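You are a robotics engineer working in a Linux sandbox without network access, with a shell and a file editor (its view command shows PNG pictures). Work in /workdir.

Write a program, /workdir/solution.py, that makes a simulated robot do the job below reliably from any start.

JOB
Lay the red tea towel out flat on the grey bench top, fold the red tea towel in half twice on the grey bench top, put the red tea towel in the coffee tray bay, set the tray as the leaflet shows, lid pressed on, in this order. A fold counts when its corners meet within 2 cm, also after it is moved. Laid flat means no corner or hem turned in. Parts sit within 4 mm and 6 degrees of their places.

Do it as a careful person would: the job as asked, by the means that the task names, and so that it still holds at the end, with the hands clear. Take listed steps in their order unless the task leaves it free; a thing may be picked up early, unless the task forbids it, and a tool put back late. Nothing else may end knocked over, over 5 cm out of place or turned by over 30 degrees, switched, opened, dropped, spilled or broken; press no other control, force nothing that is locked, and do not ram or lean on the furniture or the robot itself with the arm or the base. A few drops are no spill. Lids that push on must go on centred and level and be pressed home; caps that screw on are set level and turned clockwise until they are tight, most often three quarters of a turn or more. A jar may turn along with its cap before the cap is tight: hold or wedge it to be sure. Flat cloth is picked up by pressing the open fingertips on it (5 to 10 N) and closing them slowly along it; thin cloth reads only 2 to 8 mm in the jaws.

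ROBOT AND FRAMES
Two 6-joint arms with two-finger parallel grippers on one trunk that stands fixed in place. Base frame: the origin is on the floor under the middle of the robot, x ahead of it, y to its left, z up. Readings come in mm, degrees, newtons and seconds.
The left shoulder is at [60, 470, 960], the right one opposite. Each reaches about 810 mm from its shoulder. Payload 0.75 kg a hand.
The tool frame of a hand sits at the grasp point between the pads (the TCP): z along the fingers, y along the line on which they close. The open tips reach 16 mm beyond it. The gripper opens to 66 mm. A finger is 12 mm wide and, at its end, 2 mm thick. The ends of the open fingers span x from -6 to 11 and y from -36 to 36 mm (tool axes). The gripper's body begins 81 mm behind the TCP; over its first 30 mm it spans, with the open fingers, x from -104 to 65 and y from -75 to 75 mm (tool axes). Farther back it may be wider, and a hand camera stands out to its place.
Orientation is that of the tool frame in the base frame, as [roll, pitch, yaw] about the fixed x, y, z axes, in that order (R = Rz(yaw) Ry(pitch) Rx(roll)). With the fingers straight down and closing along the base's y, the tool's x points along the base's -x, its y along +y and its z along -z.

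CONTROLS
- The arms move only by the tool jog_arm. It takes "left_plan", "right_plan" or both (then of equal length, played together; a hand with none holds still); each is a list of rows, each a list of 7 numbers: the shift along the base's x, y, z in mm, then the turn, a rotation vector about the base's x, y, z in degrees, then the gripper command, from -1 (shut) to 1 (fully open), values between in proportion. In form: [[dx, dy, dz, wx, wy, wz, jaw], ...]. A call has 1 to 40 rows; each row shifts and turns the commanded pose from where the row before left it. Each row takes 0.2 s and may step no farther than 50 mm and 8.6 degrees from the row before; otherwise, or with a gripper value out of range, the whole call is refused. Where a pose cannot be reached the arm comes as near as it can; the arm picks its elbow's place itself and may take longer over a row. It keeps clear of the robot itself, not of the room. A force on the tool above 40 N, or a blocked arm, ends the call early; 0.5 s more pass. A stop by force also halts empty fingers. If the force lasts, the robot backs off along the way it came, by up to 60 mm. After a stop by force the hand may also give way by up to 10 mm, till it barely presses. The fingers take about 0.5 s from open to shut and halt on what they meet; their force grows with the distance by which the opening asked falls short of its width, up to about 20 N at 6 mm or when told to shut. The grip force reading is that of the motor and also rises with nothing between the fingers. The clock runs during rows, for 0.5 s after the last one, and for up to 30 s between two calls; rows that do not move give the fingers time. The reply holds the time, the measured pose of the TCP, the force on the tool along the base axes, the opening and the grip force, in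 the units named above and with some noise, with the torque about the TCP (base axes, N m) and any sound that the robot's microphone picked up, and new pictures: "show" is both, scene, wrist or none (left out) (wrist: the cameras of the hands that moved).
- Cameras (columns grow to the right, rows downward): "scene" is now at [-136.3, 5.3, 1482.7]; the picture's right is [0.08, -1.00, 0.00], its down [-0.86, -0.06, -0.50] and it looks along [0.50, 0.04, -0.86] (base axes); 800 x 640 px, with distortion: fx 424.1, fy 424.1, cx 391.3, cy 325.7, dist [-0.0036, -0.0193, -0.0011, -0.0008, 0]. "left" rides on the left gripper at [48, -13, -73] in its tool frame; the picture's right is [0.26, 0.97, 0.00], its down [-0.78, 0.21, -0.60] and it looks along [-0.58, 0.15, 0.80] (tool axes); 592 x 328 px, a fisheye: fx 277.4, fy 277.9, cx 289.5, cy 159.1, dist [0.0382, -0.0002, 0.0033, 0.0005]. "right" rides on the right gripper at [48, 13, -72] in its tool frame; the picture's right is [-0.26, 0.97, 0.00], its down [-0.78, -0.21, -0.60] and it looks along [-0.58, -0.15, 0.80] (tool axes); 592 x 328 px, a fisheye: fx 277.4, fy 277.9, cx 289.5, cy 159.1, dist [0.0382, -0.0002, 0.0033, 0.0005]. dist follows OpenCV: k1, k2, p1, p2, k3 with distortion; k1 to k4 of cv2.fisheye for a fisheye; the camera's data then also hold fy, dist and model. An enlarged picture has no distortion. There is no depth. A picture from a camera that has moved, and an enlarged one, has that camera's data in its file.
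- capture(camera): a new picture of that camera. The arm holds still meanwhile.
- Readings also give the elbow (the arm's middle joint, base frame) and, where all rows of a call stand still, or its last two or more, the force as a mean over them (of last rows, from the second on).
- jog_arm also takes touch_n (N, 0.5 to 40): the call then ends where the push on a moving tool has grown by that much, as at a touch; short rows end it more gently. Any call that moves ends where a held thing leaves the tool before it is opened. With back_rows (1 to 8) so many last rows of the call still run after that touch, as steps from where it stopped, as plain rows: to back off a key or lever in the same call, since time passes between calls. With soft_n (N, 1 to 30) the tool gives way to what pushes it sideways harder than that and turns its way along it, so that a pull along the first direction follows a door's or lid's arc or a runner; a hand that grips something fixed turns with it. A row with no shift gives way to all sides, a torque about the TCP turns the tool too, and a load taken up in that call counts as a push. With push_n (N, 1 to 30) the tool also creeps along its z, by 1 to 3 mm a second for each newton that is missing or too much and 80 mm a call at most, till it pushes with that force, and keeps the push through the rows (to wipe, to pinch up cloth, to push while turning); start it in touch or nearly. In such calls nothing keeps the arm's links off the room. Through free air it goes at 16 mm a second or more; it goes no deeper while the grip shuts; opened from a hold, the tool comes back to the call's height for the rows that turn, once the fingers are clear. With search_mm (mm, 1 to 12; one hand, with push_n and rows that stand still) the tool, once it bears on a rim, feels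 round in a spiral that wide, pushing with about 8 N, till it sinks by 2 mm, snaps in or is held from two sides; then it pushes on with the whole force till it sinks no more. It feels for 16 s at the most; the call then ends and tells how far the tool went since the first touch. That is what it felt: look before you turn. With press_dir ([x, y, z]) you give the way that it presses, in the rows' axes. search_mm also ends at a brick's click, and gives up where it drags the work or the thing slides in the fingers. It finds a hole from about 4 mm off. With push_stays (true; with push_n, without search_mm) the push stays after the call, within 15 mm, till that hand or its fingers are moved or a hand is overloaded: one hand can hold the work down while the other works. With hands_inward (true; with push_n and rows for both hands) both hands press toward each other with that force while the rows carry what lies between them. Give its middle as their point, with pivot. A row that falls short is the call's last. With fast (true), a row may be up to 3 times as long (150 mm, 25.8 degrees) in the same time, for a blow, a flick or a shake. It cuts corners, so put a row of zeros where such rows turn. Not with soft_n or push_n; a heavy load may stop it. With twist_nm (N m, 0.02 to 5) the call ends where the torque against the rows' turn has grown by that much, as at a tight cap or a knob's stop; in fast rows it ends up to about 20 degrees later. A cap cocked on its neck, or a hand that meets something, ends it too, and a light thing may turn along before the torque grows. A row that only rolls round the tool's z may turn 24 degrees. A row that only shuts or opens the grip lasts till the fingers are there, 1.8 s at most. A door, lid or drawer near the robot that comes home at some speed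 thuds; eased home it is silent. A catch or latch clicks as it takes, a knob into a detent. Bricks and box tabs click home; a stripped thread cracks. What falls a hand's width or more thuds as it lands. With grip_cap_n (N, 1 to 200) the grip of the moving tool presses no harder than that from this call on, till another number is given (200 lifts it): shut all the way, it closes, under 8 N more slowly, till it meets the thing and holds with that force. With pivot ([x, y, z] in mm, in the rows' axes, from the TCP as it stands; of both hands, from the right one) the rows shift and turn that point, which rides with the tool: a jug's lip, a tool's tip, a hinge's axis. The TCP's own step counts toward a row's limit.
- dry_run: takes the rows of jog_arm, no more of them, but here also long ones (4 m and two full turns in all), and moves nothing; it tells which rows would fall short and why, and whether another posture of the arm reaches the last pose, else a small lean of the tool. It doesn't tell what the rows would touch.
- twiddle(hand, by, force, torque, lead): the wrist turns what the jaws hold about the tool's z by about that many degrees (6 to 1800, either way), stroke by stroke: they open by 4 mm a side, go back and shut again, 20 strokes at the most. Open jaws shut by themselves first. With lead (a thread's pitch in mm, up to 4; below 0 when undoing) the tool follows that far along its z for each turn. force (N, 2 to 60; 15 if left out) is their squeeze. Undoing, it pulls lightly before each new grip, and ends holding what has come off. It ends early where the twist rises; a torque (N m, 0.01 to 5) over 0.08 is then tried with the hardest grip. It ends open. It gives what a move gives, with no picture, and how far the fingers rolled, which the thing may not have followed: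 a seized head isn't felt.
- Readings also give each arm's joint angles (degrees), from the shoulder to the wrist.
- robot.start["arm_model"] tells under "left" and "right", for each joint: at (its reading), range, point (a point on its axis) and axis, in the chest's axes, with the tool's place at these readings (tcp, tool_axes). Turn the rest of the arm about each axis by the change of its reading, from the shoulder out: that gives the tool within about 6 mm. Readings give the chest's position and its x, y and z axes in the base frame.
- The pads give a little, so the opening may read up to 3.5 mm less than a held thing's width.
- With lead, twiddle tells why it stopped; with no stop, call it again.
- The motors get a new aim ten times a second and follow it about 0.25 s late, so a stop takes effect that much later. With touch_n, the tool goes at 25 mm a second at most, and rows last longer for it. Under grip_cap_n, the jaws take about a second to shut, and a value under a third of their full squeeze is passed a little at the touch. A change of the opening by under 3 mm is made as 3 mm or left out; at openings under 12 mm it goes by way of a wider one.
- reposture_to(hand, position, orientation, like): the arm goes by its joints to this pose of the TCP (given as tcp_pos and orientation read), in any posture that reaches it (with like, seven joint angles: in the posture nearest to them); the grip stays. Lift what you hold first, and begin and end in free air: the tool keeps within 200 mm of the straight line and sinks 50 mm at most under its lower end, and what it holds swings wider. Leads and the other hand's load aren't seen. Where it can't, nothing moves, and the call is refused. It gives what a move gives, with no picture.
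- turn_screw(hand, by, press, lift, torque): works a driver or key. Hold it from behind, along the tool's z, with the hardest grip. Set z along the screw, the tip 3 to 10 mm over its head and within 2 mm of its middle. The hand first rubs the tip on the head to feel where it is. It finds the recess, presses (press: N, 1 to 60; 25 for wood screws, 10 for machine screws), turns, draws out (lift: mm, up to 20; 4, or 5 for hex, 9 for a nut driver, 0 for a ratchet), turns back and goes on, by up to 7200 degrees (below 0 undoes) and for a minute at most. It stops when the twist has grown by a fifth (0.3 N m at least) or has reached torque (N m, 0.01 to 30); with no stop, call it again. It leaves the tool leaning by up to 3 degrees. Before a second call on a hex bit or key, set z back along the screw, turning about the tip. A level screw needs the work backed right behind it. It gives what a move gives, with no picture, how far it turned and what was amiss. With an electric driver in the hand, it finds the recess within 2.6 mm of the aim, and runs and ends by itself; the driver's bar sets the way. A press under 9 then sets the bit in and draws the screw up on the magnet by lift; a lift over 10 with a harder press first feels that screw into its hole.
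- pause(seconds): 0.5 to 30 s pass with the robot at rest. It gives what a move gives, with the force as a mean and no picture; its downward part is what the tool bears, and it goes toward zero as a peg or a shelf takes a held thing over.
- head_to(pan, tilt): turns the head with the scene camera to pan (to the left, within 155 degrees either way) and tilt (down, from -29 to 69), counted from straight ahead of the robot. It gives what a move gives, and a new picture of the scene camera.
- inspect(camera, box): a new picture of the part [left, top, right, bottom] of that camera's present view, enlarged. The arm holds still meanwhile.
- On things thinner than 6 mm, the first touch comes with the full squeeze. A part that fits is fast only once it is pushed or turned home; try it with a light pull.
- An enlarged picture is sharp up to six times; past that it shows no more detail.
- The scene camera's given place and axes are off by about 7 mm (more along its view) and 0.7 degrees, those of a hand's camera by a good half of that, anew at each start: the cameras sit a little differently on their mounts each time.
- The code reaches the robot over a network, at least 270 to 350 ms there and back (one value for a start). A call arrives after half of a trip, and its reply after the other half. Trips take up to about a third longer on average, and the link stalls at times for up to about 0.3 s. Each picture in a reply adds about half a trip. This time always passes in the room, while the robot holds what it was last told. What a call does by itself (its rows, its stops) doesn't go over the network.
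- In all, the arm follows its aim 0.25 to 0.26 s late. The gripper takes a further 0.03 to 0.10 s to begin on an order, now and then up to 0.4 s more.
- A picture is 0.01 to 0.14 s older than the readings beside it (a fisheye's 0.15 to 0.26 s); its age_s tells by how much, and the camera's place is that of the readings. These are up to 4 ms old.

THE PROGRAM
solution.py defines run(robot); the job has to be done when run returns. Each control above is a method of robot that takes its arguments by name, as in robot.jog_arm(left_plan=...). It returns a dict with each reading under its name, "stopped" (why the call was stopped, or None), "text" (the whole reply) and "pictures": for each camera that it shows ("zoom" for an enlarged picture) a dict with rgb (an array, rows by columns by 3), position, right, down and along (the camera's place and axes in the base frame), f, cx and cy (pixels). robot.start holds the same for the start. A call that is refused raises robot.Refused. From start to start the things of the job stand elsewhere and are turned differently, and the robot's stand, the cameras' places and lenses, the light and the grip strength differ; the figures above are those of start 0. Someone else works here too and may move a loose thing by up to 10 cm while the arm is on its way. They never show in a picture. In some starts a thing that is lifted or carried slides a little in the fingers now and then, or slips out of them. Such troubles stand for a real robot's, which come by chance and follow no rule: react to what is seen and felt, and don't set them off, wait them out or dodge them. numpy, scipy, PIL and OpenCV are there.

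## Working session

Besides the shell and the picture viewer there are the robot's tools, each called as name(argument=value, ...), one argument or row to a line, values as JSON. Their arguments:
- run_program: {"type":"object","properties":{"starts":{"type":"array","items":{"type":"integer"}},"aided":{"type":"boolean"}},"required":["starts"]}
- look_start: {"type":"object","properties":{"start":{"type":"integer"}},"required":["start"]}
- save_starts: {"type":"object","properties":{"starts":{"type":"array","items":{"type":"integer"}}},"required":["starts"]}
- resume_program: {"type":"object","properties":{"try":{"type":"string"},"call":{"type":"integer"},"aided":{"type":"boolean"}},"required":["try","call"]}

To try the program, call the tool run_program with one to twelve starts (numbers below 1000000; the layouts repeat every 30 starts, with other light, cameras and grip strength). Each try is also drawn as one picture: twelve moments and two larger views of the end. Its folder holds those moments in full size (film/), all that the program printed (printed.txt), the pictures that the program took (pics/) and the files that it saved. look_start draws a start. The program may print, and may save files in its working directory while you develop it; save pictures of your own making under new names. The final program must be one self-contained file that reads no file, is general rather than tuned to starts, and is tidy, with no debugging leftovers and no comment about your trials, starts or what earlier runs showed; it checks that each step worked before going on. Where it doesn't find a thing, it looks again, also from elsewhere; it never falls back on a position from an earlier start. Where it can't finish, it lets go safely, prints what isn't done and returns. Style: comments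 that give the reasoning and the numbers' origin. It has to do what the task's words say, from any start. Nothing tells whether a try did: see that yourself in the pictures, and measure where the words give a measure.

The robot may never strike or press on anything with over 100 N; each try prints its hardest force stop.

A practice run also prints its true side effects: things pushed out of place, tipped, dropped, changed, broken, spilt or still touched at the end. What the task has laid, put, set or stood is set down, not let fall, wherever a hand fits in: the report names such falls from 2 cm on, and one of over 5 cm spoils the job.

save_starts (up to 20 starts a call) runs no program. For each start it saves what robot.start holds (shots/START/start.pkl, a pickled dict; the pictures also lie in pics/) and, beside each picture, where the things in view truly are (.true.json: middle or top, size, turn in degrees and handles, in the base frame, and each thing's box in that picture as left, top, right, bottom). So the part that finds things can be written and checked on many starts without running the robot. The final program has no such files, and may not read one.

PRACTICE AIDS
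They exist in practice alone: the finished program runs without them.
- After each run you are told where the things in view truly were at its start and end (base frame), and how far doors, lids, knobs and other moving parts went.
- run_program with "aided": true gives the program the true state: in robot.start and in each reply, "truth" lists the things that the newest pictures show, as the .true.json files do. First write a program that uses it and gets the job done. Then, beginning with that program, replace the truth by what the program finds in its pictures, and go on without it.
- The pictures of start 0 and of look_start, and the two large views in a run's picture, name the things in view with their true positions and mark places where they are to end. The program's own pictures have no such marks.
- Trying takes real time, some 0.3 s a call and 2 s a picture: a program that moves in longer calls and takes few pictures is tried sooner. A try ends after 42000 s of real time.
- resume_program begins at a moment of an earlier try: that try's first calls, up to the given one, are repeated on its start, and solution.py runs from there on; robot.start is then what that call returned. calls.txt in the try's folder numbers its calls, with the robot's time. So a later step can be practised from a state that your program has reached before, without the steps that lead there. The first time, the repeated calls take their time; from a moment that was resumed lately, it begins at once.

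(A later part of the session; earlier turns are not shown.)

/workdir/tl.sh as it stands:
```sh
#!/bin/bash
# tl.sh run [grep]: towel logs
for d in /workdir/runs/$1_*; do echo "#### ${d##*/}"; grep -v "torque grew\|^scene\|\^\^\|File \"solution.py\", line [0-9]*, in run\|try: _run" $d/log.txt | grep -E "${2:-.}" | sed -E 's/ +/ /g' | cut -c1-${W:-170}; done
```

```bash
cd /workdir && cat dev/spread.py dev/main.py
```

```text
# ---------------------------------------------------------------------------
# The work place
# ---------------------------------------------------------------------------

WORK_VIEW = 8, 47       # the head's pan and tilt that take in all of the bench that the hands reach


class Site:
    """The tray, the leaflet, and the patch of bench where the towel is worked.

    Both hands reach the bench only where the tray stands, so the tray goes to the left for that time."""

    def __init__(self, bot):
        self.bot = bot
        park(bot, bot.left, bot.right)
        self.home = self.tray = look_for(bot, "the tray", -5, 50, self.find_tray)
        self.leaflet = look_for(bot, "the leaflet", *WORK_VIEW, self.find_leaflet)
        x, y, _ = self.home
        self.edge = x - 150 - self.bench_beyond(vec(x - 150, y + 100, BENCH), -AHEAD)
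        self.aside = y + np.clip(self.bench_beyond(vec(x + 170, y + 300, BENCH), toward(90)) + 120, 400, 545)
        # The near hem lies where the hands clear the platform, and the far one keeps off the leaflet's foot.
        self.near = max(self.edge + 25, min(297, self.leaflet[0] - 27 - WIDTH))
        self.middle = float(np.clip(0, y + 72, self.aside - 185 - LENGTH / 2 - 30))
        L('site',self.home,self.leaflet,'0.5 edge %.0f aside %.0f near %.0f middle %.0f'%(self.edge,self.aside-y,self.near,self.middle)) #D

    def find_tray(self):
        poses = lattice(range(330, 560, 8), range(-250, 150, 8), range(-8, 9, 4))
        return calibrate_scene(self.bot, search(Edges(self.bot.scene), TRAY_EDGES, poses, [5, 5, 2])[0])

    def find_leaflet(self):
        poses = self.home * (1, 1, 0) + lattice(range(130, 330, 8), range(-220, 60, 8), range(-12, 13, 3))
        leaflet, merit = search(Edges(self.bot.scene), LEAFLET_EDGES, poses, [5, 5, 2])
        L('leaflet %.2f'%merit) #D
        return leaflet if merit > 0.25 else None

    def read_plan(self):
        self.bot.call("capture", camera="scene")
        leaflet = self.find_leaflet()
        if leaflet is None:
            return None
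        self.leaflet = leaflet
        return read_leaflet(self.bot.zoom(placed(on_plan(BAY), leaflet), 130), leaflet)

    def bench_beyond(self, start, way):
        """How far the pale bench top shows from a point on it in a direction."""
        view = self.bot.scene
        band = grid(start + 300 * way, way, np.cross(UP, way), 300, 60)
        light = np.percentile(sample(view, view.rgb.min(2).astype(np.float32), band), 80, axis=1)
        return float(np.count_nonzero(light > 0.62 * np.percentile(light[:200], 90)))

    def towel(self):
        """The towel as the head sees it: first anywhere on the bench, then enlarged."""
        self.bot.call("capture", camera="scene")
        ring = Spread(self.bot.scene).ring
        pixels = self.bot.scene.pixel(ring)
        return Spread(self.bot.zoom((ring.min(0) + ring.max(0)) / 2, (np.ptp(pixels, axis=0) * (1, 1.25)).max() + 60))

    def pull_tray(self, arm, wall, y):
        """Draw the tray along by the left (1) or the right (-1) wall until its middle is at y. Pushed, it would slew."""
        start = at_height(placed(vec(0, 182.5 * wall, 0), self.tray), 757)
        end = vec(self.home[0], y + 182.5 * wall, 759)
        def pose(tips):
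            R = upright(arm, tips, toward(90), [0], 180)
            return tips - R @ TIPS, R
        arm.move(*travel(arm, *pose(start + 45 * UP)), width=56, step=45)
        arm.settle(*pose(start + 25 * UP), within=3, tries=2)
        arm.go(*pose(start), step=12)
        arm.grip(0, grip_cap_n=200)
        L(_n[0],'  tray w',arm.width) #D
        if arm.width > 3:
            arm.move(*[pose(tips) for tips in np.linspace(start, end, 7)[1:]], step=20)
            self.tray = vec(self.home[0], arm.tips[1] - 182.5 * wall, 0)
        arm.grip(24)
        arm.go(arm.p + 45 * UP, step=15)

    def see_tray(self):
        self.tray = look_for(self.bot, "the tray", WORK_VIEW[0] + 25 * (self.tray[1] > 200), WORK_VIEW[1],
                             lambda: find_tray(self.bot, self.tray))
        L('   tray seen',self.tray) #D
        self.bot.face(*WORK_VIEW)

    is_clear = property(lambda self: self.tray[1] > self.aside - 35)

    def clear(self):
        """Take the tray aside."""
        for _ in range(4):
            if self.is_clear:
                return
            self.pull_tray(self.bot.left, 1, self.aside)
            park(self.bot, self.bot.left)
            self.see_tray()
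        raise Undone("the tray would not slide aside")


# ---------------------------------------------------------------------------
# Laying the towel out
# ---------------------------------------------------------------------------

def pick_up(bot, site):
    """Pinch the towel wherever it lies. Returns the hand that holds it."""
    for attempt in range(6):
        heap = look_for(bot, "the towel", *WORK_VIEW, site.towel)
        spots = heap.ring.mean(0) + RANDOM.normal(0, 25 + 10 * attempt, (30, 3)) * (1, 1, 0)
        spot = max(spots, key=lambda p: min(heap.depth(p), 45) - 0.2 * dist(p, (400, p[1])))
        arm = bot.left if spot[1] > -40 else bot.right
        try:
            pinch(bot, {arm: Patch(spot, toward(arm.bearing(spot) + 90 + (0, 35, -35)[attempt % 3]))}, thick=2, tries=1)
            return arm
        except Undone:
            arm.grip(FULL_WIDTH)
            park(bot, arm)
    raise Undone("the towel could not be picked up")


def take_diagonal(bot, site, holder):
    """Get two opposite corners into the hands. What hangs lowest is a corner, and from there the opposite one."""
    x, y, z = holder.tips   # it is lifted away from the bench's end, in case it slips
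    holder.go(*reaching(holder, vec(x, min(y, 380), max(z, 1020)), holder.R), step=25)
    p = vec(380, np.clip(holder.p[1], -60, 280), 1350)
    holder.swing(p, holder.radial(p, 10), step=30)
    keep(holder)
    for _ in range(6):
        taker = bot.right if holder is bot.left else bot.left
        if holder is bot.right:
            site.clear()
        taker.swing(*wait_pose(taker), step=45, width=FULL_WIDTH)
        for twist, deeper in ((0, -4), (22, 6), (-20, -14), (10, 0)):
            length = catch(bot, taker, holder, twist + RANDOM.uniform(-8, 8), deeper)
            if length:
                break
        else:
            break
        if length > LENGTH + 8 and site.is_clear:
            return
        holder = hand_over(bot, holder, taker, length)
    raise Undone("two opposite corners could not be caught")


def lay_triangle(bot, site):
    """Stretch the diagonal and lay it down, both halves trailing."""
    arms = bot.left, bot.right
    x, y = max(site.near, 290), max(site.middle, site.home[1] + 75)
    ways = {arm: vec(350, y + 130 * arm.side, 1200) for arm in arms}
    bot.move({arm: arm.arc(p, arm.radial(p, 25, -125 * arm.side)) for arm, p in ways.items()}, step=25)
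    pair = Pair(bot, 455, {arm: down(-90 * arm.side) for arm in arms})
    bot.move({arm: arm.arc(*pair.pose(arm, vec(x + 30, y + 160 * arm.side, 1085), 0, 25)) for arm in arms}, step=25)
    pair.go((vec(x + 30, y, 1085), 0, 25), step=12)
    pair.go(*[(vec(x + dx, y, BENCH + z), 0, 25) for dx, z in ((-20, 250), (20, 200), (115, 115), (235, 35))], step=20)
    pair.span = 425     # let go under tension, the cloth would spring back in a heap
    pair.go((vec(x + 255, y, BENCH + 28), 0, 25), step=10)


def let_go(bot, arm):
    arm.grip(40)
    arm.move((arm.p + vec(0, 30 * arm.side, 10), None), (arm.p + vec(0, 30 * arm.side, 80), None))
    park(bot, arm)


def take_long_hem(bot, site):
    """Each tip of the triangle shares a long hem with the farther hand. The other hand takes the uppermost tip."""
    triangle, choices = site.towel(), []
    pt(bot,'triangle') #D
    for tip in triangle.corners:
        keeper, arm = sorted((bot.left, bot.right), key=lambda arm: -dist(arm.tips, tip.point))
        legs = sorted(tip.legs, key=lambda leg: -leg @ (keeper.tips - tip.point))
        if 60 < tip.angle < 120 and tip.point[0] < keeper.tips[0] - 110 and 0.72 < dist(keeper.tips, tip.point) / LENGTH < 1.05:
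            choices.append((hem_shows(triangle.view, tip.point, legs[0], 230), keeper, arm, Hem(tip.point, *legs, depth=26)))
            L('   tip',tip.point[:2],'ang %.0f blunt %.0f d %.0f shows %.2f'%(tip.angle,tip.blunt,dist(keeper.tips,tip.point),choices[-1][0])) #D
    shows, keeper, arm, hem = max(choices, key=lambda choice: choice[0], default=(0, None, None, None))
    if shows < 0.7:
        raise Undone("no tip of the triangle lies free")
    let_go(bot, arm)
    hem.sweep = 0
    pinch(bot, {arm: hem})
    return Pair(bot, LENGTH - hem.along - 38, {either: down(90 * arm.side) for either in (arm, keeper)})


def lay_sheet(bot, site, pair):
    """Hang the towel from its long hem and draw it down onto the bench, away from the robot.

    The way starts shallow, which bends the bottom hem back before it bears weight and could tuck under.
    It ends so low that the flap in the jaws cannot fall back beneath the fingers."""
    hang = WIDTH - pair.bite

    def at(x, z, lean):
        return vec(site.near + x, site.middle, BENCH + z), 0, lean
    pair.splay = 18
    pair.go(at(60, hang + 70, -15), step=25)    # leaning so, the flap that stands in the jaws tends to the far side
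    pair.go(at(-20, hang + 50, -15), step=15)
    pair.tauten()
    bot.zoom(vec(site.near-20,site.middle,920),400); bites(bot) #D
    pair.go(at(-63, hang + 30, -10), at(-63, hang + 14, -10), step=12)
    bot.call("pause", seconds=1)
    pair.span, pair.splay = pair.span + 11, 0       # upright, for room beside the crockery
    pair.go(at(40, hang - 32, -10), at(hang - 30, 30, 0), at(hang - 12, 15, 0), step=15)
    bot.zoom(vec(430,site.middle,740),300); L('   span %.0f of %.0f'%(pair.apart,pair.span)) #D
    pair.span -= max(14, pair.pull - 6)     # let go under tension, the hem would spring back in waves
    pair.go(at(hang - 4, 11, 5), step=8)
    bot.zoom(vec(430,site.middle,740),300) #D
    stroke_off(bot, pair.arms, 16, AHEAD, [(22, 0), (38, 3), (38, 40)])
    return site.towel()


def flaws(sheet):
    """By how many mm the outline falls short of a flat towel's, at its worst corner or side."""
    a, b, c, d = corners = sheet.quad()
    sides = [due - dist(p.point, q.point) for due, p, q in ((LENGTH, a, b), (LENGTH, c, d), (WIDTH, a, c), (WIDTH, b, d))]
    L('   sides short',np.array(sides),'blunt',np.array([k.blunt for k in corners]),'ang',np.array([k.angle for k in corners]).round(),'area %.3f'%(sheet.area/LENGTH/WIDTH),len(sheet.corners)) #D
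    return max(*sides, *[max(1.8 * k.blunt, k.angle - 98) for k in corners], 350 * (1 - sheet.area / LENGTH / WIDTH))


def near_hem(sheet):
    """The left and right end of the near long hem, and the direction from it onto the cloth."""
    a, b = (flat(corner.point) for corner in sheet.quad()[:2])
    if dist(a, b) < LENGTH - 45 or abs(heading(a - b) - 90) > 25 or sheet.area < 0.65 * LENGTH * WIDTH:
        raise Undone("the near hem does not lie free")
    return a, b, np.cross(unit(a - b), UP)


def take_near_hem(bot, site, sheet):
    """Take both corners of the near long hem by their faces. Pinched up, they would come out creased and uneven."""
    left, right = bot.left, bot.right
    a, b, u = near_hem(sheet)
    # A hand that leans for scooping reaches 140 mm back, and the platform begins at x = 196.
    drag(bot, {arm: np.linspace((a + b) / 2 + 120 * u + arm.side * 150 * unit(a - b),
                                vec(365 + 120, site.middle + arm.side * 153, 0), 10) for arm in (left, right)})
    a, b, u = near_hem(site.towel())
    pt(bot,'DRAGGED') #D
    v, ahead = unit(a - b), heading(u)
    Rs = {arm: down(90 * arm.side) for arm in (left, right)}
    # A pleat raises the hem for the first finger to go under. It draws each corner in by half its width.
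    pinch(bot, {left: Pleat(b + 205 * v, u)}, thick=0)
    tips, R = at_height(left.tips + 2 * u + 20 * v, BENCH + 58), leaning(leaning(down(ahead + 180), -v, 36), -u, 27)
    left.go(*reaching(left, tips, R), step=10)
    hems = {left: Hem(a - 25 * v - 15 * u, -v, u), right: Hem(b + 42 * v - 15 * u, v, u)}
    trace(right, hems[right], about_z(ahead) @ Rs[right], left, (148, 130, 100), 38, 4)
    left.grip(40)
    tips, R = at_height(b + 20 * v + 21 * u, BENCH + 42), leaning(leaning(down(ahead - 90), v, 12), -u, 15)
    bot.move({left: [(left.p + 70 * UP + 30 * v, None)] * 2,
              right: [(right.p + 20 * UP, None), reaching(right, tips, R)]}, step=12)
    keep(right)
    trace(left, hems[left], about_z(ahead) @ Rs[left], right, (300, 300, 300), 28, 30)
    pair = Pair(bot, LENGTH - 55, Rs, 27)
    pair.splay = 15
    pair.go((at_height((left.tips + right.tips) / 2, BENCH + 55), ahead, 0), step=12, twist=4)
    for arm, hem in hems.items():
        more = overhang(arm) - 26
        hem.along = 22 + 0.7 * more     # a hem that flares looks longer, and one that curls shorter
        arm.creep = np.clip(arm.creep - 0.3 * more, 0, MOST_CREEP)
        held(arm, hem) #D
    pair.span = LENGTH - hems[left].along - hems[right].along - 8
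    return pair, hems


def one_hand(bot):
    """After a mishap: free all hands but one that still holds the towel, and return that one."""
    holder = max((arm for arm in (bot.left, bot.right) if holding(arm)), key=lambda arm: RANDOM.random(), default=None)
    for arm in (bot.left, bot.right):
        if arm is not holder:
            let_go(bot, arm)
    return holder


def put_down(bot, site, holder):
    """Trail the hanging towel out on the free bench, to be picked up by another spot."""
    if holder and site.is_clear:
        high, low = vec(360, 0, 1280), vec(400, site.middle + 120 * holder.side, BENCH + 45)
        way = [(p, holder.radial(p, pitch)) for p, pitch in zip(np.linspace(high, low, 6), np.linspace(20, 70, 6))]
        holder.move(*holder.arc(*way[0]), *way[1:], step=25)
        let_go(bot, holder)


def shake_out(bot, site, holder):
    """From a heap, or from the one hand that holds it anyhow, get the towel's long hem into both hands."""
    try:
        take_diagonal(bot, site, holder or pick_up(bot, site))
    except Undone:
        put_down(bot, site, one_hand(bot))      # it hangs doubled, or with no corner at the bottom
        raise
    L(_n[0],'DIAGONAL',bot.clock) #D
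    lay_triangle(bot, site)
    return take_long_hem(bot, site)


def lay_flat(bot, site, pair):
    """Laying it again by the near hem turns the towel over, so what was creased in the fingers then hangs free."""
    for last in (False, False, False, True):
        sheet = lay_sheet(bot, site, pair)
        pt(bot,'SHEET') #D
        if P.get('loop'): flaws(sheet); pair, _ = take_near_hem(bot, site, sheet); L(_n[0],'NEAR HEM',bot.clock); continue #D
        if flaws(sheet) < 15:   # a flat towel's outline is within 10 mm, and the narrowest turned hem takes off 20
            return sheet
        if last:
            raise Undone("the towel does not lie flat")
        pair, _ = take_near_hem(bot, site, sheet)
        L(_n[0],'NEAR HEM',bot.clock) #D
# ---------------------------------------------------------------------------
# The job
# ---------------------------------------------------------------------------

# One round from heap to bay takes about 700 s. Cloth never falls the same way twice, so a fresh round is worth a try.
PATIENCE = 10000


def check(bot, gap, limit, fault):
    """The less time is left for fresh rounds, the more a doubtful fold is worth keeping."""
    L(_n[0],'  CHECK %.0f'%gap,fault[:16]) #D
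    if gap > limit + np.interp(bot.clock, (PATIENCE / 2, PATIENCE), (0, 5)):
        raise Undone("%s (%.0f mm)" % (fault, gap))


def stow_towel(bot, site):
    """Lay the towel flat, fold it twice and put it in the bay. Whatever comes out wrong is taken up and begun again."""
    holder = None
    for _ in range(80):
        if bot.clock > PATIENCE:
            break
        try:
            pair = shake_out(bot, site, holder)
            L(_n[0],'LONG HEM',bot.clock) #D
            strip = first_fold(bot, site, lay_flat(bot, site, pair))
            check(bot, strip.gap(bot, (1, -1), LENGTH), ROUGH_GAP - 3, "the first fold is askew")
            packet = second_fold(bot, site, slew(bot, site, strip))
            check(bot, packet.gap(bot, [1], LENGTH / 2), ROUGH_GAP, "the second fold is askew")
            tow_in(bot, site, shove(bot, site, packet))
            packet = in_bay(bot, site)
            check(bot, packet.gap(bot, [1], LENGTH / 2, IN_BAY), GAP, "the fold came apart on the way")
            check(bot, gap_from_close(bot, packet), GAP, "the corners do not meet")
            L(_n[0],'STOWED',bot.clock) #D
            return
        except (Undone, bot.robot.Refused, ValueError) as mishap:   # ValueError: a picture with nothing to measure in it
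            print("After %.0f s, %s. Starting the towel again." % (bot.clock, mishap))
            import traceback; L(_n[0],'UNDONE t=%d'%bot.clock,mishap,'' if isinstance(mishap,Undone) else traceback.format_exc()[-700:]) #D
            holder = one_hand(bot)
    raise Undone("the towel would not come out right")


def release(bot):
    """Set down whatever a hand still holds, and take both hands clear."""
    for arm in (bot.left, bot.right):
        if holding(arm):
            arm.go(*reaching(arm, at_height(arm.tips, BENCH + 45), arm.R), step=12, touch_n=15)
        let_go(bot, arm)


def run(robot):
    bot = Bot(robot)
    steps = [("lay the towel flat, fold it twice and put it in the bay", stow_towel),
             ("put the tray back", bring_tray_back), ("set the tray", set_tray)]
    try:
        site = Site(bot)
        while steps:
            steps[0][1](bot, site)
            steps.pop(0)
    except (Undone, robot.Refused) as mishap:
        print("Stopped: %s. Not done: %s." % (mishap, "; ".join(name for name, _ in steps)))
        release(bot)
```

```bash
cd /workdir && cat dev/cloth.py
```

```text
# ---------------------------------------------------------------------------
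# Handling cloth
# ---------------------------------------------------------------------------

AHEAD = vec(1, 0, 0)
SCOOP_WIDTH = 64
MOST_CREEP = 14     # half of what a scooped corner stands out beside the finger


def pressing(newtons):
    return dict(push_n=newtons, press_dir=[0, 0, -1])


def holding(arm):
    """Empty jaws shut to 0.0 mm, or stop short of that with no force. One layer of cloth reads 1 to 2 mm."""
    return arm.jaw < -0.9 and arm.width > 0.3 and arm.bot.now[arm.name + "_grasp_force"] > 0.8


def keep(*arms):
    if not all(map(holding, arms)):
        L('   widths',[a.width for a in arms]) #D
        raise Undone("the towel left the fingers")


def above(arm, p, R, height):
    """A pose raised to a height, and drawn toward the shoulder where the elbow would be stretched up there."""
    p = at_height(p, max(p[2], height))
    for _ in range(10):
        if arm.joints(p, R)[2] < 28:
            p = p - 6 * toward(arm.bearing(p))
    return p, R


def travel(arm, p, R, height=880):
    """A way to a pose: up to a height that clears everything on the bench, across, and down."""
    start = above(arm, arm.p, arm.R, height)
    return [start, *arm.arc(*above(arm, p, R, height), start=start), (p, R)]


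def reaching(arm, tips, R):
    """The pose with the fingertips at a point, swung outward from R only as far as the reach demands."""
    for lean in range(0, 60, 3):
        Q = leaning(R, toward(arm.bearing(tips)), lean)
        roll = arm.joints(tips - Q @ TIPS, Q)[5]
        Q = Q @ about_z(np.clip(roll, -165, 165) - roll)
        if arm.reaches(tips - Q @ TIPS, Q):
            break
    return tips - Q @ TIPS, Q


def upright(arm, spot, closing, tilts=(-9, 6), side=None):
    """Fingers closing along a level direction, leaning about it only as far as the reach demands."""
    if side is None:
        side = max(heading(closing) + vec(90, -90), key=lambda side: abs(wrap(side - arm.bearing(spot))))
    outward = toward(side) * np.sign(toward(side) @ (spot - arm.shoulder))
    for lean in range(0, 46, 3):
        R = leaning(down(side), outward, lean)
        if all(arm.reaches(at_height(spot, BENCH - 4) - TIP * R[:, 2], leaning(R, closing, tilt)) for tilt in tilts):
            return R
    raise Undone("it lies out of reach")


def park(bot, *arms):
    """Take hands to the sides, out of the head's view."""
    ways = {}
    for arm in arms:
        p = vec(300, 680 * arm.side, 1040)
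        ways[arm] = travel(arm, p, arm.radial(p, 90, np.clip(arm.joints(arm.p, arm.R)[5], -90, 90)), 900)
    bot.move(ways, step=48, twist=8.4)


def try_pinch(bot, hems, Rs, thick):
    Rs, touch, plans = dict(Rs), {}, {}

    def over(arm, height, tilt=0):
        R = leaning(Rs[arm], hems[arm].inward, tilt)
        return at_height(hems[arm].spot, height) - R @ TIPS, R

    def aim(arm):
        slope = Rs[arm][2, 1] * flat(Rs[arm][:, 1])
        hems[arm].align(arm.look(), 25, lambda p: touch[arm] + (p - arm.tips) @ slope)
    bot.move({arm: travel(arm, *over(arm, BENCH + 45, -9), 880 if dist(arm.tips, hem.spot) > 50 else 0)
              for arm, hem in hems.items()}, width=FULL_WIDTH, step=45)
    for arm, hem in hems.items():
        arm.calibrate()
        hem.align(arm.look(), 32)
    for arm, hem in hems.items():
        # The hand's true lean is off by some degrees, and a finger that hovers catches nothing. So it lands
        # on its inner finger and rolls over until the torque tells that the outer one bears too.
        arm.move(over(arm, BENCH + 25, -9), over(arm, BENCH + 13, -9), step=12, width=hem.width + 6)
        arm.rows(still(arm, 6), **pressing(6))
        arm.rows([[0, 0, 0, *(0.8 * np.cross(hem.inward, UP)), arm.jaw]] * 23, twist_nm=0.15, **pressing(6))
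        hem.lv=rotation_vector(arm.R@Rs[arm].T)@np.cross(hem.inward,UP) #D
        Rs[arm], touch[arm] = arm.R, arm.tips[2]
        arm.move((arm.p + 20 * UP, None), over(arm, touch[arm] + 14), step=12, width=hem.width)
    for arm, hem in hems.items():
        aim(arm)
        arm.settle(*over(arm, touch[arm] + 6), step=8)
        L('    ',arm.name[0],'shift',hem.shift[:2],'level %.1f z %.0f'%(hem.lv,touch[arm])) #D
        # Closing, the hand follows so that the inner finger keeps its place, and rolls to keep the outer one down.
        widths = np.append(np.linspace(arm.width, 12, 7), [0, 0, 0])
        rolls = np.diff(np.degrees(thick / np.maximum(widths, 14)))
        plans[arm] = still(arm, 8) + [[*(hem.sweep * less / 2 * hem.inward), *(roll * np.cross(hem.inward, UP)), jaw_for(width)]
                                      for less, roll, width in zip(-np.diff(widths), rolls, widths[1:])]
    bot.rows(plans, **pressing(max(hem.push for hem in hems.values())))
    bot.move({arm: [(arm.p + hem.rise * UP, None)] for arm, hem in hems.items()}, step=8)
    [held(a,hems[a]) for a in hems] #D


def pinch(bot, hems, Rs=None, thick=0.2, tries=4):
    """Pinch the cloth, {arm: Hem}, and raise it a little. A hand that comes up empty tries again further in."""
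    Rs = Rs or {arm: upright(arm, hem.spot, hem.inward) for arm, hem in hems.items()}
    for _ in range(tries):
        try_pinch(bot, hems, Rs, thick)
        hems = {arm: hem for arm, hem in hems.items() if not holding(arm)}
        if not hems:
            return
        for hem in hems.values():
            hem.depth += 2
    raise Undone("the cloth could not be pinched")


def lower_finger(R):
    """From the TCP to the tip of the lower finger, with the jaws open for scooping."""
    return R @ (TIPS - vec(0, np.sign(R[2, 1]) * SCOOP_WIDTH / 2, 0))


def lower_tip(arm):
    return arm.p + lower_finger(arm.R)


def shut_on_lower(arm):
    """Shut the jaws while the hand follows, so that the lower finger keeps its place under the cloth."""
    widths, lower = np.append(np.linspace(SCOOP_WIDTH, 12, 6), [0, 0, 0]), unit(lower_tip(arm) - arm.tips)
    closing = [[*(less / 2 * lower), 0, 0, 0, jaw_for(width)] for less, width in zip(-np.diff(widths), widths[1:])]
    arm.rows(closing + [[0, 0, 0, 0, 0, 0, -1]] * 2)


def try_trace(arm, hem, R, holder, entry, under, spare):
    def at(along, depth, z, aside=0):
        Q = leaning(leaning(R, hem.leg, aside), hem.inward, 45)
        return at_height(hem.corner + along * hem.leg + depth * hem.inward, z) - lower_finger(Q), Q
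    arm.move(*travel(arm, *at(5, -30, BENCH + 30)), width=FULL_WIDTH, step=45)
    arm.calibrate()
    hem.align(arm.look(), 55)
    hem.corner[0] = max(hem.corner[0], 325)     # any nearer, the leaning hand would meet the platform
    # Beside the holder the hand also leans away from it, and the finger feels for the bench before it goes under.
    entry = min(entry, (holder.tips - hem.corner) @ hem.leg - spare)
    arm.move(at(entry - 45, -26, BENCH + 34, 28), at(entry - 45, -26, BENCH + 18, 28), width=SCOOP_WIDTH, step=28)
    arm.rows(still(arm, 8), **pressing(3))
    floor = lower_tip(arm)[2]
    off = hem_offset(arm.look(), at_height(hem.corner + (entry - 60) * hem.leg, floor), hem.inward)
    outside, off = off - 22, max(off, -4)      # a raised hem looks nearer than it is
    before = at(entry - 40, outside, floor + 12, 28)
    o = '' #D
    for entry in (entry, entry + 17):   # a slack hem lies on the bench until close by the holder
        arm.move(before, at(entry, outside, floor + 4, 28), step=9)
        arm.go(*at(entry, off + under, floor + 2, 28), step=7, **pressing(2))
        o += ' E%d' % on_finger(arm)[0] #D
        if on_finger(arm)[0] > 10:
            break
        before = at(entry, outside, floor + 4, 28)
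    # The finger runs 3 cm in from the hem and with its tip ahead. Otherwise it turns the hem over like a plough.
    along, depth = 62, 31 + off / 4
    arm.move(at(entry - 12, off + under + 3, floor + 7, 28),
             at(max(along + 15, entry - 70), (off + 31 + depth) / 2, floor + 8), step=8)
    o += ' M%d' % on_finger(arm)[0] #D
    # The last stretch goes by sight, until the corner shows 3 cm beside the finger.
    for look in range(8):
        arm.go(*at(along, depth, floor + 6, -15), step=8)
        lies, beside = on_finger(arm)
        o += ' %d,%d' % (beside, lies) #D
        if look == 0 and lies < 3:      # the finger has not got under: the hem has to be held higher and tauter
            holder.go(*reaching(holder, holder.tips + 15 * (hem.leg + UP), holder.R), step=8)
            break
        depth -= np.clip(lies - 28, 0, 12)
        if beside < 35:
            arm.go(*at(along + arm.creep, depth, floor + 6), step=8)
            shut_on_lower(arm)
            arm.creep = min(arm.creep + 7 * (lies > 15 and not holding(arm)), MOST_CREEP)
            break
        along -= min(beside - 29, 11)
    L(_n[0], '   trace', arm.name[0], hem.shift[:2], 'floor %.0f entry %.0f off %.0f end %.0f %.0f:' % (floor, entry, off, along, depth), o, 'creep %.0f w'%arm.creep, arm.width) #D
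    return holding(arm)


def trace(arm, hem, R, holder, entries, under, spare):
    """Take a corner by its faces: a finger goes `under` the hem where the holder raises it, and runs along.

    `entries` are the distances from the corner at which it tries, though no nearer to the holder than `spare`."""
    for entry in entries:
        if try_trace(arm, hem, R, holder, entry, under, spare):
            return
        arm.grip(SCOOP_WIDTH)
        arm.go(arm.p - 45 * arm.R[:, 2], step=12)
        keep(holder)
    raise Undone("a corner could not be scooped up")


class Pair:
    """Both hands on one edge of the towel, moved as one."""

    def __init__(self, bot, span, Rs, bite=24):
        """`Rs` are the hands' orientations for when the edge runs from right to left; they hold it `bite` mm deep."""
        self.bot, self.span, self.Rs, self.bite, self.arms = bot, span, Rs, bite, (bot.left, bot.right)
        self.splay = 0      # leaning apart by some degrees, the hands draw the hem itself taut, and it cannot flop over
        self.pull = 0       # how much farther apart the hands are told to be than the cloth lets them
        self.place = None

    apart = property(lambda self: dist(self.bot.left.tips, self.bot.right.tips))

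    def pose(self, arm, tips, ahead, lean):
        R = leaning(self.Rs[arm], toward(-90 * arm.side), self.splay)
        return reaching(arm, tips, about_z(ahead) @ leaning(R, AHEAD, lean))

    def go(self, *way, **how):
        """Waypoints are (the middle between the fingertips, the heading square to the edge, the lean along it).

        The pull lasts from move to move, so it is allowed for. Otherwise it would add up and tear the cloth from the jaws."""
        half = (self.span - self.pull) / 2
        self.bot.move({arm: [self.pose(arm, middle + arm.side * half * toward(ahead + 90), ahead, lean)
                             for middle, ahead, lean in way] for arm in self.arms}, **how)
        self.place, self.pull = way[-1], np.clip(self.span - self.apart, 0, 45)
        keep(*self.arms)

    def tauten(self):
        """Draw the hands apart until the cloth holds them back. Their true distance is up to 25 mm off the reading."""
        o='%.0f/%.0f'%(self.span,self.apart) #D
        for _ in range(4):
            self.span += 15
            self.go(self.place, step=4)
            o+=' %.1f(%.1f)'%(self.pull,(self.bot.right.force-self.bot.left.force)[1]) #D
            if self.pull > 8:
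                break
        L('   taut',o) #D


def drag(bot, paths):
    """Slide the towel under the shut fingertips, {arm: ten points}. Its layers cling to each other more than to the bench."""
    def pose(arm, p, z):
        return reaching(arm, at_height(p, z), leaning(down(arm.bearing(p) + 180), toward(arm.bearing(p)), 12))
    bot.move({arm: travel(arm, *pose(arm, path[0], BENCH + 40)) for arm, path in paths.items()}, width=0, step=45)
    bot.move({arm: [pose(arm, path[0], BENCH + 12)] for arm, path in paths.items()}, step=10)
    bot.rows({arm: still(arm, 8) for arm in paths}, **pressing(3))
    for k in (1, 4, 7):
        bot.move({arm: [pose(arm, p, arm.tips[2]) for p in path[k:k + 3]] for arm, path in paths.items()}, step=4, **pressing(3))
    bot.move({arm: [(arm.p + 45 * UP, None)] for arm in paths}, step=12)
    park(bot, *paths)


def stroke_off(bot, arms, width, way, path):
    """Hands open and leave by a path of (mm on, mm up). The rear finger lays down the flap that stood in the jaws."""
    bot.move({arm: [(arm.p, None)] for arm in arms}, width=width)
    bot.call("pause", seconds=0.5)
    bot.move({arm: [reaching(arm, arm.tips + on * way + up * UP, arm.R) for on, up in path] for arm in arms}, step=9)
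    bot.zoom(at_height(sum(a.tips for a in arms)/len(arms)-80*way,750),130+75*len(arms)) #D
    park(bot, *arms)


def hang(bot, holder, twist):
    """Hold the towel up so that its lowest corner is at a handy height, and return about where that is."""
    def hold(z):
        p = vec(350, 30 * holder.side, z)
        holder.swing(p, about_z(twist * holder.side) @ holder.radial(p, (1400 - z) * 0.18), step=25)
        bot.call("pause", seconds=1)
        keep(holder)
    hold(1400)
    below = holder.p[2] - neck(bot.zoom(at_height(holder.p, 1120), 440), holder.p)[2]
    hold(np.clip(1150 + below, 1340, 1480))
    return at_height(holder.p, max(holder.p[2] - below, 1020))


def catch_pose(arm, p):
    return about_z(-20 * arm.side) @ arm.radial(p, -25, 180)


def wait_pose(arm):
    p = at_height(arm.shoulder + 420 * toward(-38 * arm.side), 1150)
    return p, catch_pose(arm, p)


def neck(view, near):
    """The middle of the hanging towel 20 mm above its lowest point, on the upright plane through `near`."""
    points = hanging_outline(view, near)
    low, across = lowest(points), np.cross(UP, unit(flat(near - view.position)))
    band = (points[(np.abs(points[:, 2] - low[2] - 20) < 3) & (np.hypot(*(points - low)[:, :2].T) < 60)] - low) @ across
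    return low + 20 * UP + across * (band.min(initial=20) + band.max(initial=-20)) / 2


def catch(bot, arm, holder, twist, deeper):
    """Take the lowest corner of the hanging towel. Returns how far below the holder it hung, or 0."""
    spot = hang(bot, holder, twist)
    plumb = holder.p
    R = catch_pose(arm, spot)
    ahead = unit(flat(R[:, 2]))
    across = np.cross(UP, ahead)
    # The hand's true place is centimetres off up here, so it goes by its own camera: four looks from
    # side to side, of which only those count that show the corner between the fingers.
    origins, rays = [], []
    for _ in range(9):
        arm.go(spot - 110 * ahead + (0, 25, -42, 42)[len(rays)] * across - 30 * UP, R, width=FULL_WIDTH)
        view = arm.look()
        try:
            seen = neck(view, spot)
        except Undone:      # it ends above the picture
            seen = at_height(plumb, spot[2] + 50)
        if abs((view.position + 95 * unit(seen - view.position) - arm.p) @ R[:, 1]) < 27 and abs(seen[2] - spot[2]) < 45:
            origins.append(view.position)
            rays.append(unit(seen - view.position))
            seen = meet(origins, rays) if len(rays) > 1 else seen
        spot = np.clip(np.clip(seen, spot - 55, spot + 55), at_height(plumb - 130, 990), plumb + (130, 130, -90))
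        if len(rays) == 4:
            break
    arm.go(spot - 50 * ahead - 42 * UP, R)
    grasp = neck(arm.look(), spot) + deeper * ahead
    arm.move((grasp - 45 * UP - 30 * ahead, R), (grasp - 45 * UP, R), (grasp - 15 * UP, R), step=20)
    arm.go(grasp, R, step=8)
    arm.grip(0)
    C=corners(bot); L(_n[0],'  catch',arm.name[0],spot,'len %.0f w %.1f'%(plumb[2]-spot[2],arm.width),'true d',np.sort(np.linalg.norm(C-holder.p,axis=1)).round()) #D
    if holding(arm):
        return plumb[2] - spot[2]
    arm.grip(FULL_WIDTH)
    arm.go(spot - 110 * ahead - 50 * UP, R)
    return 0


def hand_over(bot, holder, taker, length):
    """The holder lets go, as far beside the other hand as the cloth between them allows, so that it falls clear.

    Returns the hand that has the towel then."""
    middle, half = vec(360, 0, 1250), vec(0, 0.91 * holder.side, 0.41) * np.clip(0.38 * length, 40, 120)
    high, low = middle + half, middle - half
    bot.move({holder: holder.arc(high, holder.radial(high, 30)), taker: taker.arc(low, taker.radial(low, 35, 60 * taker.side))})
    giver, keeper = (holder, taker) if holding(taker) else (taker, holder)
    giver.grip(FULL_WIDTH)
    giver.go(giver.p - 90 * toward(giver.bearing(giver.p)) + vec(0, 110 * giver.side - giver.p[1], 0))
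    p = vec(380, 60 * keeper.side, 1320)
    keeper.swing(p, keeper.radial(p, 20))
    keep(keeper)
    return keeper
```

```bash
cd /workdir && cat dev/see.py
```

```text
# ---------------------------------------------------------------------------
# Seeing the towel
# ---------------------------------------------------------------------------

# The towel's size when it lies flat, measured in the head's picture.
LENGTH, WIDTH = 392.0, 295.0


def red(view, tint=0.33):
    """Red cloth: green and blue both far under red and close to each other, unlike wood."""
    r, g, b = np.moveaxis(cv2.GaussianBlur(view.rgb, (0, 0), 0.8).astype(np.float32) + 4, -1, 0)
    mask = (r - g > 0.17 * r) & (np.abs(g - b) < tint * (r - g)) & (r > 35)
    return cv2.morphologyEx(mask.astype(np.uint8), cv2.MORPH_OPEN, np.ones((3, 3), np.uint8))


def votes(view):
    """1 on cloth, -1 on bare bench, 0 where the dark fingers hide which it is."""
    cloth, light = red(view), view.rgb.max(2)
    bare = (light > 0.4 * np.percentile(light, 90)) & (cloth == 0)
    return cloth.astype(np.float32) - cv2.erode(bare.astype(np.uint8), np.ones((3, 3), np.uint8))


def sample(view, image, points):
    uv = view.pixel(points).astype(np.float32)
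    return cv2.remap(image, uv[..., 0], uv[..., 1], cv2.INTER_LINEAR)


def grid(origin, u, v, rows, columns):
    """Points a millimetre apart, so many to either side of an origin along two directions."""
    a, b = np.mgrid[-rows:rows + 1, -columns:columns + 1]
    return origin + a[..., None] * u + b[..., None] * v


def outlines(mask, least=150):
    """Outlines of the patches of a mask, the largest first."""
    found = cv2.findContours(mask, cv2.RETR_EXTERNAL, cv2.CHAIN_APPROX_NONE)[0]
    return [c[:, 0].astype(float) for c in sorted(found, key=cv2.contourArea, reverse=True)
            if cv2.contourArea(c) >= least]


def meet(origins, rays):
    """The point nearest to some rays."""
    across = [np.eye(3) - np.outer(d, d) for d in rays]
    return np.linalg.solve(sum(across), sum(A @ o for A, o in zip(across, origins)))


def hanging_outline(view, plumb):
    """The outline of the hanging towel, on the upright plane through `plumb` that faces the camera.

    It comes into a hand's picture from above, which tells it from red things in the room behind."""
    facing = unit(flat(plumb - view.position))
    for outline in outlines(red(view)):
        d = view.ray(outline)
        points = view.position + d * ((plumb - view.position) @ facing / np.maximum(d @ facing, 0.05))[:, None]
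        if np.hypot(*(points - plumb)[:, :2].T).min() < 90 and (outline[:, 1].min() < 3 or not view.fisheye):
            return points
    raise Undone("the hanging towel is not in sight")


def lowest(points):
    return points[points[:, 2] < points[:, 2].min() + 1].mean(0)


class Corner:
    """A vertex of the towel's outline with the directions of the two edges that leave it."""

    def __init__(self, ring, i):
        self.tip, self.legs, middles = ring[i], [], []
        for way in (1, -1):
            leg = ring[(i + way * np.arange(5, 28)) % len(ring)]
            along = np.linalg.svd(leg - leg.mean(0))[2][0]
            self.legs.append(along * np.sign(along @ (leg[-1] - leg[0])))
            middles.append(leg.mean(0))
        self.angle = float(np.degrees(np.arccos(np.clip(self.legs[0] @ self.legs[1], -1, 1))))
        self.point = meet(middles, self.legs) if 40 < self.angle < 140 else self.tip
        self.blunt = dist(self.point, self.tip)


def evenly(outline, pitch):
    """An outline with its points so many mm apart, running anticlockwise."""
    run = np.append(0, np.cumsum(np.linalg.norm(np.diff(outline, axis=0), axis=1)))
    ring = np.column_stack([np.interp(np.arange(0, run[-1], pitch), run, outline[:, k]) for k in range(3)])
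    return ring if cv2.contourArea(ring[:, :2].astype(np.float32), oriented=True) > 0 else ring[::-1]


def vertices(ring, reach):
    """Where an outline turns outward by over 34 degrees within so many points to either side. Wavy hems stay under that."""
    back, on = ring - np.roll(ring, reach, 0), np.roll(ring, -reach, 0) - ring
    bend = np.degrees(np.arctan2(np.cross(back, on)[:, 2], (back * on).sum(1)))
    return np.flatnonzero((bend == ndimage.maximum_filter1d(bend, 2 * reach + 1, mode="wrap")) & (bend > 34))


class Spread:
    """The towel as it lies on the bench: its outline and the corners of that."""

    def __init__(self, view, z=BENCH + 2):
        self.view = view
        patches = [view.on_level(outline, z) for outline in outlines(red(view))]
        # Red things beyond the arms' reach are not the towel.
        patches = [p for p in patches if (abs(np.median(p, 0)[:2] - (480, 100)) < (330, 700)).all()]
        if not patches:
            raise Undone("the towel is not in sight on the bench")
        self.outline = ndimage.gaussian_filter1d(patches[0], 1.5, axis=0, mode="wrap")
        self.ring = evenly(self.outline, 2)
        self.area = cv2.contourArea(self.ring[:, :2].astype(np.float32))
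        self.corners = [Corner(self.ring, i) for i in vertices(self.ring, 12)]

    def depth(self, point):
        """How far a point lies inside the outline."""
        return cv2.pointPolygonTest(self.ring[:, :2].astype(np.float32), (float(point[0]), float(point[1])), True)

    def quad(self, ahead=0):
        """The corners near left, near right, far left and far right, looking along a heading."""
        if len(self.corners) < 4:
            raise Undone("the towel does not show four corners")
        return [max(self.corners, key=lambda c: c.point @ toward(ahead + off)) for off in (135, -135, 45, -45)]


class Hem:
    """Where to pinch a hem: `along` mm from its corner, the inner finger `depth` mm onto the cloth."""

    # How far the hand follows the inner finger in closing (0 to 1), how high it then rises (mm), how hard it presses (N).
    sweep, rise, push = 1, 30, 6

    def __init__(self, corner, leg, other_leg, along=22, depth=24):
        self.corner, self.leg, self.other_leg = flat(corner), unit(flat(leg)), unit(flat(other_leg))
        self.inward = np.cross(UP, self.leg) * np.sign(np.cross(UP, self.leg) @ self.other_leg)
        self.along, self.depth = along, depth
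        self.shift = np.zeros(3)    # from where the head saw it to where the hand does

    width = property(lambda self: self.depth + 13)
    spot = property(lambda self: self.corner + self.along * self.leg + (self.depth - self.width / 2) * self.inward)
    grasp = property(lambda self: self.corner + self.along * self.leg + self.depth * self.inward)

    def align(self, view, reach, level=lambda p: BENCH + 2):
        """Move the corner to where a picture shows it, by up to `reach` along its legs.

        `level` gives the bench's height in that camera's frame."""
        wedge = grid(self.corner, self.leg, self.other_leg, 80, 80)
        off = grid(np.zeros(2), vec(1, 0), vec(0, 1), 80, 80)
        seen = sample(view, votes(view), wedge + np.multiply.outer(level(wedge), UP))
        gain = seen[::-1, ::-1].cumsum(0).cumsum(1)[::-1, ::-1] - 0.1 * (off * off).sum(-1)
        best = np.unravel_index(np.argmax(np.where((abs(off) <= reach).all(-1), gain, -np.inf)), gain.shape)
        shift = wedge[best] - self.corner
        self.corner, self.shift = wedge[best], self.shift + shift
        return shift

    def to_crease(self, view):
        """How far inward from the corner the cloth ends, as it shows against the bench."""
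        band = grid(self.corner + 40 * self.leg + 200 * self.inward + (BENCH + 2) * UP, self.inward, self.leg, 100, 15)
        return 100 + int(np.argmax(sample(view, votes(view), band).sum(1).cumsum()))


class Patch(Hem):
    """Where to pinch with both fingers on the cloth, which needs no aim."""

    def __init__(self, spot, closing):
        super().__init__(spot - 17 * closing, np.cross(UP, closing), closing, 0, 47)

    def align(self, view, reach, level=None):
        return np.zeros(3)


def hem_offset(view, point, inward, reach=35):
    """How far inward from a point the cloth begins."""
    band = grid(point, inward, np.cross(UP, inward), reach, 20)
    return int(np.argmin(sample(view, votes(view), band).sum(1).cumsum() + abs(np.arange(-reach, reach + 1)))) - reach


class Pleat(Patch):
    """Where to pinch up a pleat square to a hem, which makes an arch of the hem."""

    sweep, push = 0, 10

    def __init__(self, point, across):
        super().__init__(point + 14 * across, np.cross(UP, across))
        self.across = across

    def align(self, view, reach, level=lambda p: BENCH + 2):
        edge = self.spot - 14 * self.across
        shift = hem_offset(view, at_height(edge, level(edge)), self.across, reach) * self.across
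        self.corner = self.corner + shift
        return shift


def covered(arm, view, points):
    """Whether the hand's camera shows cloth at points given in tool axes. Its sheen counts too; no wood is that near."""
    return sample(view, red(view, 0.7).astype(np.float32), arm.p + points @ arm.R.T) > 0.5


def run_length(flags):
    """How many flags are set from the start on, passing over stray ones."""
    return int(np.argmax(np.append(0, np.where(flags, 1, -1).cumsum())))


def on_finger(arm):
    """How far up the lower finger the cloth lies, and how far its corner stands out toward the camera (40: out of sight)."""
    view, lower = arm.look(), vec(0, -np.sign(arm.R[2, 1]), 0)
    tip = TIPS + arm.width / 2 * lower
    depth = run_length(covered(arm, view, grid(tip + 0.5 * lower + vec(2, 0, -25), lower, vec(0, 0, -1), 0, 25))[0])
    plane = grid(tip + vec(30, 0, -np.clip(depth, 12, 30)), vec(1, 0, 0), lower, 24, 14)
    corner = max(plane[covered(arm, view, plane)], key=lambda p: p[0] + 1.7 * p @ lower, default=tip)
    return depth, corner[0] - tip[0] if view.pixel(arm.p + arm.R @ corner)[1] > 7 else 40


def overhang(arm):
    """How far the side hem stands out beyond the shut fingertips, toward the camera."""
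    return run_length(covered(arm, arm.look(), grid(TIPS + vec(27, 0, 5), vec(1, 0, 0), vec(0, 1, 0), 20, 7)).any(1)) + 7


def creases(view, points):
    """How plainly an edge runs along the rows of a grid of points, 0 to 1. A hem shows as a thin line even on cloth."""
    strip = sample(view, np.log(view.rgb.astype(np.float32) + 10), points)
    step = np.linalg.norm(ndimage.gaussian_filter(strip, (2.5, 1, 0), order=(0, 1, 0)), axis=2)
    return np.clip((step / np.median(step) - 2) / 3, 0, 1)


def hem_shows(view, start, way, length):
    """How much of a hem can be followed from a corner, 0 to 1."""
    seen = creases(view, grid(start + length / 2 * way, way, np.cross(UP, way), length // 2, 50))[::4]
    best = -0.3 * abs(np.arange(-50, 51.0))
    for row in seen:
        best = row + np.maximum(best, ndimage.maximum_filter1d(best, 3) - 0.15)
    return best.max() / len(seen)


def find_end(view, guess, ahead, width, reach=70):
    """The middle of a free end of the cloth and the heading in which it points, found by its three edges."""
    seen, half = votes(view), int(width / 2)
    a, b = np.mgrid[-55:56, -half - 10:half + 11]
    outside = np.maximum(a, abs(b) - width / 2)
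    template = np.where(abs(outside) < 10, -np.sign(outside), 0).astype(np.float32)

    def match(ahead):
        u, v = toward(ahead), toward(ahead + 90)
        plan = sample(view, seen, grid(at_height(guess, BENCH + 2), u, v, 55 + reach, half + 10 + reach))
        _, score, _, (j, i) = cv2.minMaxLoc(cv2.matchTemplate(plan, template, cv2.TM_CCORR))
        return score / abs(template).sum(), flat(guess) + (i - reach) * u + (j - reach) * v, ahead
    score, end, ahead = max(map(match, ahead + np.arange(-24, 25)), key=lambda found: found[0])
    L('   end %.2f'%score,end[:2],'%.0f'%ahead,'guess off',(end-guess)[:2]) #D
    if score < 0.3:
        raise Undone("the towel's far end does not lie flat")
    return end, ahead


class Piece:
    """The folded towel as the head sees it: the least rectangle round it, lengthwise along about a heading."""

    def __init__(self, spread, ahead):
        def extent(ahead):
            return np.percentile(spread.ring @ about_z(ahead)[:, :2], (3, 97), axis=0)
        self.spread = spread
        self.ahead = min(ahead + np.arange(-40, 40, 0.5), key=lambda ahead: np.ptp(extent(ahead), axis=0).prod())
        self.u, self.v = toward(self.ahead), toward(self.ahead + 90)
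        self.length, self.width = np.ptp(extent(self.ahead), axis=0)
        self.middle = extent(self.ahead).mean(0) @ (self.u, self.v)
        L('   piece',self.middle[:2],'%.0f  %.0f x %.0f fill %.3f'%(self.ahead,self.length,self.width,spread.area/self.length/self.width)) #D

    def corner(self, end, side):
        """The corner at the far (1) or near (-1) end, on the left (1) or right (-1) side."""
        return self.middle + end * self.length / 2 * self.u + side * self.width / 2 * self.v

    def gap(self, bot, ends, length, z=BENCH + 3):
        """How far apart the corners lie on the open, right side, for a piece that is to be so long.

        A layer that falls short shows its hem. One that overshoots hides the other, but makes the piece larger."""
        views = {end: bot.zoom(at_height(self.corner(end, -1) + 45 * (self.v - end * self.u), z), 133) for end in ends}
        seen = max(stagger(view, -end * self.u, self.v, z) for end, view in views.items())
        return max(seen, self.length - length - 4, self.width - WIDTH / 2 - 3)


def innermost_hem(view, start, edge, inward, reach, least):
    """How far inward from a start the last hem runs that goes about along an edge, or 0.

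    A hem on cloth is a faint but sharp step in brightness, which 44 mm of its length lift out of the weave.
    It has to be `least` times as plain as the weave's mean; what is much weaker than an edge beside it is only its echo."""
    light, steps = np.log(view.rgb[..., 0].astype(np.float32) + 10), []
    if view.f[0] > 4 * np.linalg.norm(start - view.position):   # finer than the half millimetres that are sampled
        light = cv2.GaussianBlur(light, (0, 0), 1.2)
    for slant in np.linspace(-0.4, 0.4, 21):
        way = unit(edge + slant * inward)
        strip = sample(view, light, grid(start + 22 * way + reach / 2 * inward, way / 2, inward / 2, 44, reach + 12))
        fine, broad = (ndimage.gaussian_filter(strip, (4, blur), order=(0, 1)) for blur in (1.1, 2.5))
        steps.append(abs(np.median(fine - broad, 0)))
    plain = np.max(steps, 0) / np.median(steps)
    peak, beside = (ndimage.maximum_filter1d(plain, size) for size in (9, 21))
    return np.flatnonzero(((plain > least) & (plain == peak) & (plain > beside / 4))[12:-12]).max(initial=0) / 2


def stagger(view, u, v, z, reach=84, least=8):
    """How far apart the layers end at the corner of the folded towel from which u and v point along its edges.

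    Layers that cross make steps in the outline, and the others show by their hems."""
    ring = evenly(Spread(view, z).outline, 0.5)
    close = np.linalg.norm(ring - ring[np.argmin(ring @ (u + v))], axis=1) < 42
    corner = at_height((ring[close] @ u).min() * u + (ring[close] @ v).min() * v, z)
    ends = [tuple(innermost_hem(view, corner + 14 * edge, edge, inward, reach, least) for edge, inward in ((v, u), (u, v)))]
    in_frame = (abs(view.pixel(ring) / view.rgb.shape[1::-1] - 0.5) < 0.48).all(1)
    ends += [((ring[i] - corner) @ u, (ring[i] - corner) @ v) for i in vertices(ring, 6) if close[i] and in_frame[i]]
    # A corner that is turned in leaves a crease across the corner.
    if innermost_hem(view, corner + 7 * u + 38 * v, unit(u - v), unit(u + v), reach // 2, 2 * least):
        ends.append((45, 45))
    # Some corners are hidden, so the truth lies between the greatest distance seen and the greatest that the hems allow.
    gap = (max(dist(a, b) for a in ends for b in ends) + np.hypot(*np.max(ends, 0))) / 2
    checked(_b[0], view, corner, u, v, ends, gap) #D
    return gap
```

```bash
cd /workdir && for r in 177 178; do echo == $r; W=130 ./tl.sh $r "UNDONE" | sed -E 's/.*UNDONE t=[0-9]+ //' | sed -E 's/\([0-9]+ mm\)//' | grep -v '^==' | sort | uniq -c | sort -rn | head -20; done; W=130 ./tl.sh 177 "scoop|FOLD2" | head -60
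```

```text
== 177
      6 the second fold is askew  
      5 the towel left the fingers 
      2 a corner could not be scooped up 
      1 two opposite corners could not be caught 
      1 the towel does not show four corners 
      1 the fold came apart on the way  
      1 the cloth could not be pinched 
      1 no tip of the triangle lies free 
      1 #### 177_start90
      1 #### 177_start89
      1 #### 177_start88
      1 #### 177_start87
      1 #### 177_start86
      1 #### 177_start85
      1 #### 177_start84
      1 #### 177_start83
      1 #### 177_start82
      1 #### 177_start81
      1 #### 177_start80
      1 #### 177_start79
== 178
      7 the near hem does not lie free 
      6 the second fold is askew  
      4 the first fold is askew  
      3 a corner could not be scooped up 
      2 two opposite corners could not be caught 
      2 the fold came apart on the way  
      1 the towel does not lie in the bay 
      1 no tip of the triangle lies free 
      1 #### 178_start99
      1 #### 178_start98
      1 #### 178_start97
      1 #### 178_start96
      1 #### 178_start95
      1 #### 178_start94
      1 #### 178_start93
      1 #### 178_start92
      1 #### 178_start91
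      1 #### 178_start102
      1 #### 178_start101
      1 #### 178_start100
#### 177_start79
457 scoop a14 w 2.3 f 20
492 FOLD2 t=950 UV (-1 4 7) (-50 -23 25) (-64 -29 14) (0 0 4) top 32 MAX 72
#### 177_start80
468 UNDONE t=817 a corner could not be scooped up 
#### 177_start81
331 scoop a14 w 2.5 f 24
365 FOLD2 t=709 UV (-0 1 7) (-51 -25 7) (-69 -29 7) (0 0 2) top 21 MAX 76
#### 177_start82
476 scoop a14 w 2.3 f 29
510 FOLD2 t=929 UV (-3 0 3) (19 10 8) (6 -0 13) (0 0 1) top 26 MAX 25
#### 177_start83
365 scoop a14 w 2.3 f 33
400 FOLD2 t=771 UV (0 0 1) (-1 -44 2) (12 -67 1) (-2 0 3) top 29 MAX 69
#### 177_start84
265 scoop a14 w 2.7 f 23
299 FOLD2 t=589 UV (3 -2 5) (-6 -0 3) (0 0 1) (-7 -13 8) top 23 MAX 16
#### 177_start85
288 scoop a14 w 2.8 f 5
#### 177_start86
485 UNDONE t=898 a corner could not be scooped up 
#### 177_start87
427 scoop a14 w 2.5 f 33
461 FOLD2 t=842 UV (5 8 2) (11 0 4) (6 -7 4) (0 0 1) top 18 MAX 14
#### 177_start88
452 scoop a14 w 2.7 f 31
486 FOLD2 t=926 UV (-5 4 20) (0 0 1) (5 3 2) (22 14 1) top 30 MAX 35
#### 177_start89
442 scoop a14 w 2.6 f 23
476 FOLD2 t=911 UV (3 -28 7) (0 0 1) (4 3 2) (6 -35 1) top 18 MAX 38
#### 177_start90
271 scoop a14 w 1.9 f 31
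283 scoop a14 w 3.6 f 7
317 FOLD2 t=618 UV (0 0 1) (-41 -23 10) (-29 -13 17) (-2 3 3) top 48 MAX 48
580 scoop a14 w 2.4 f 31
```

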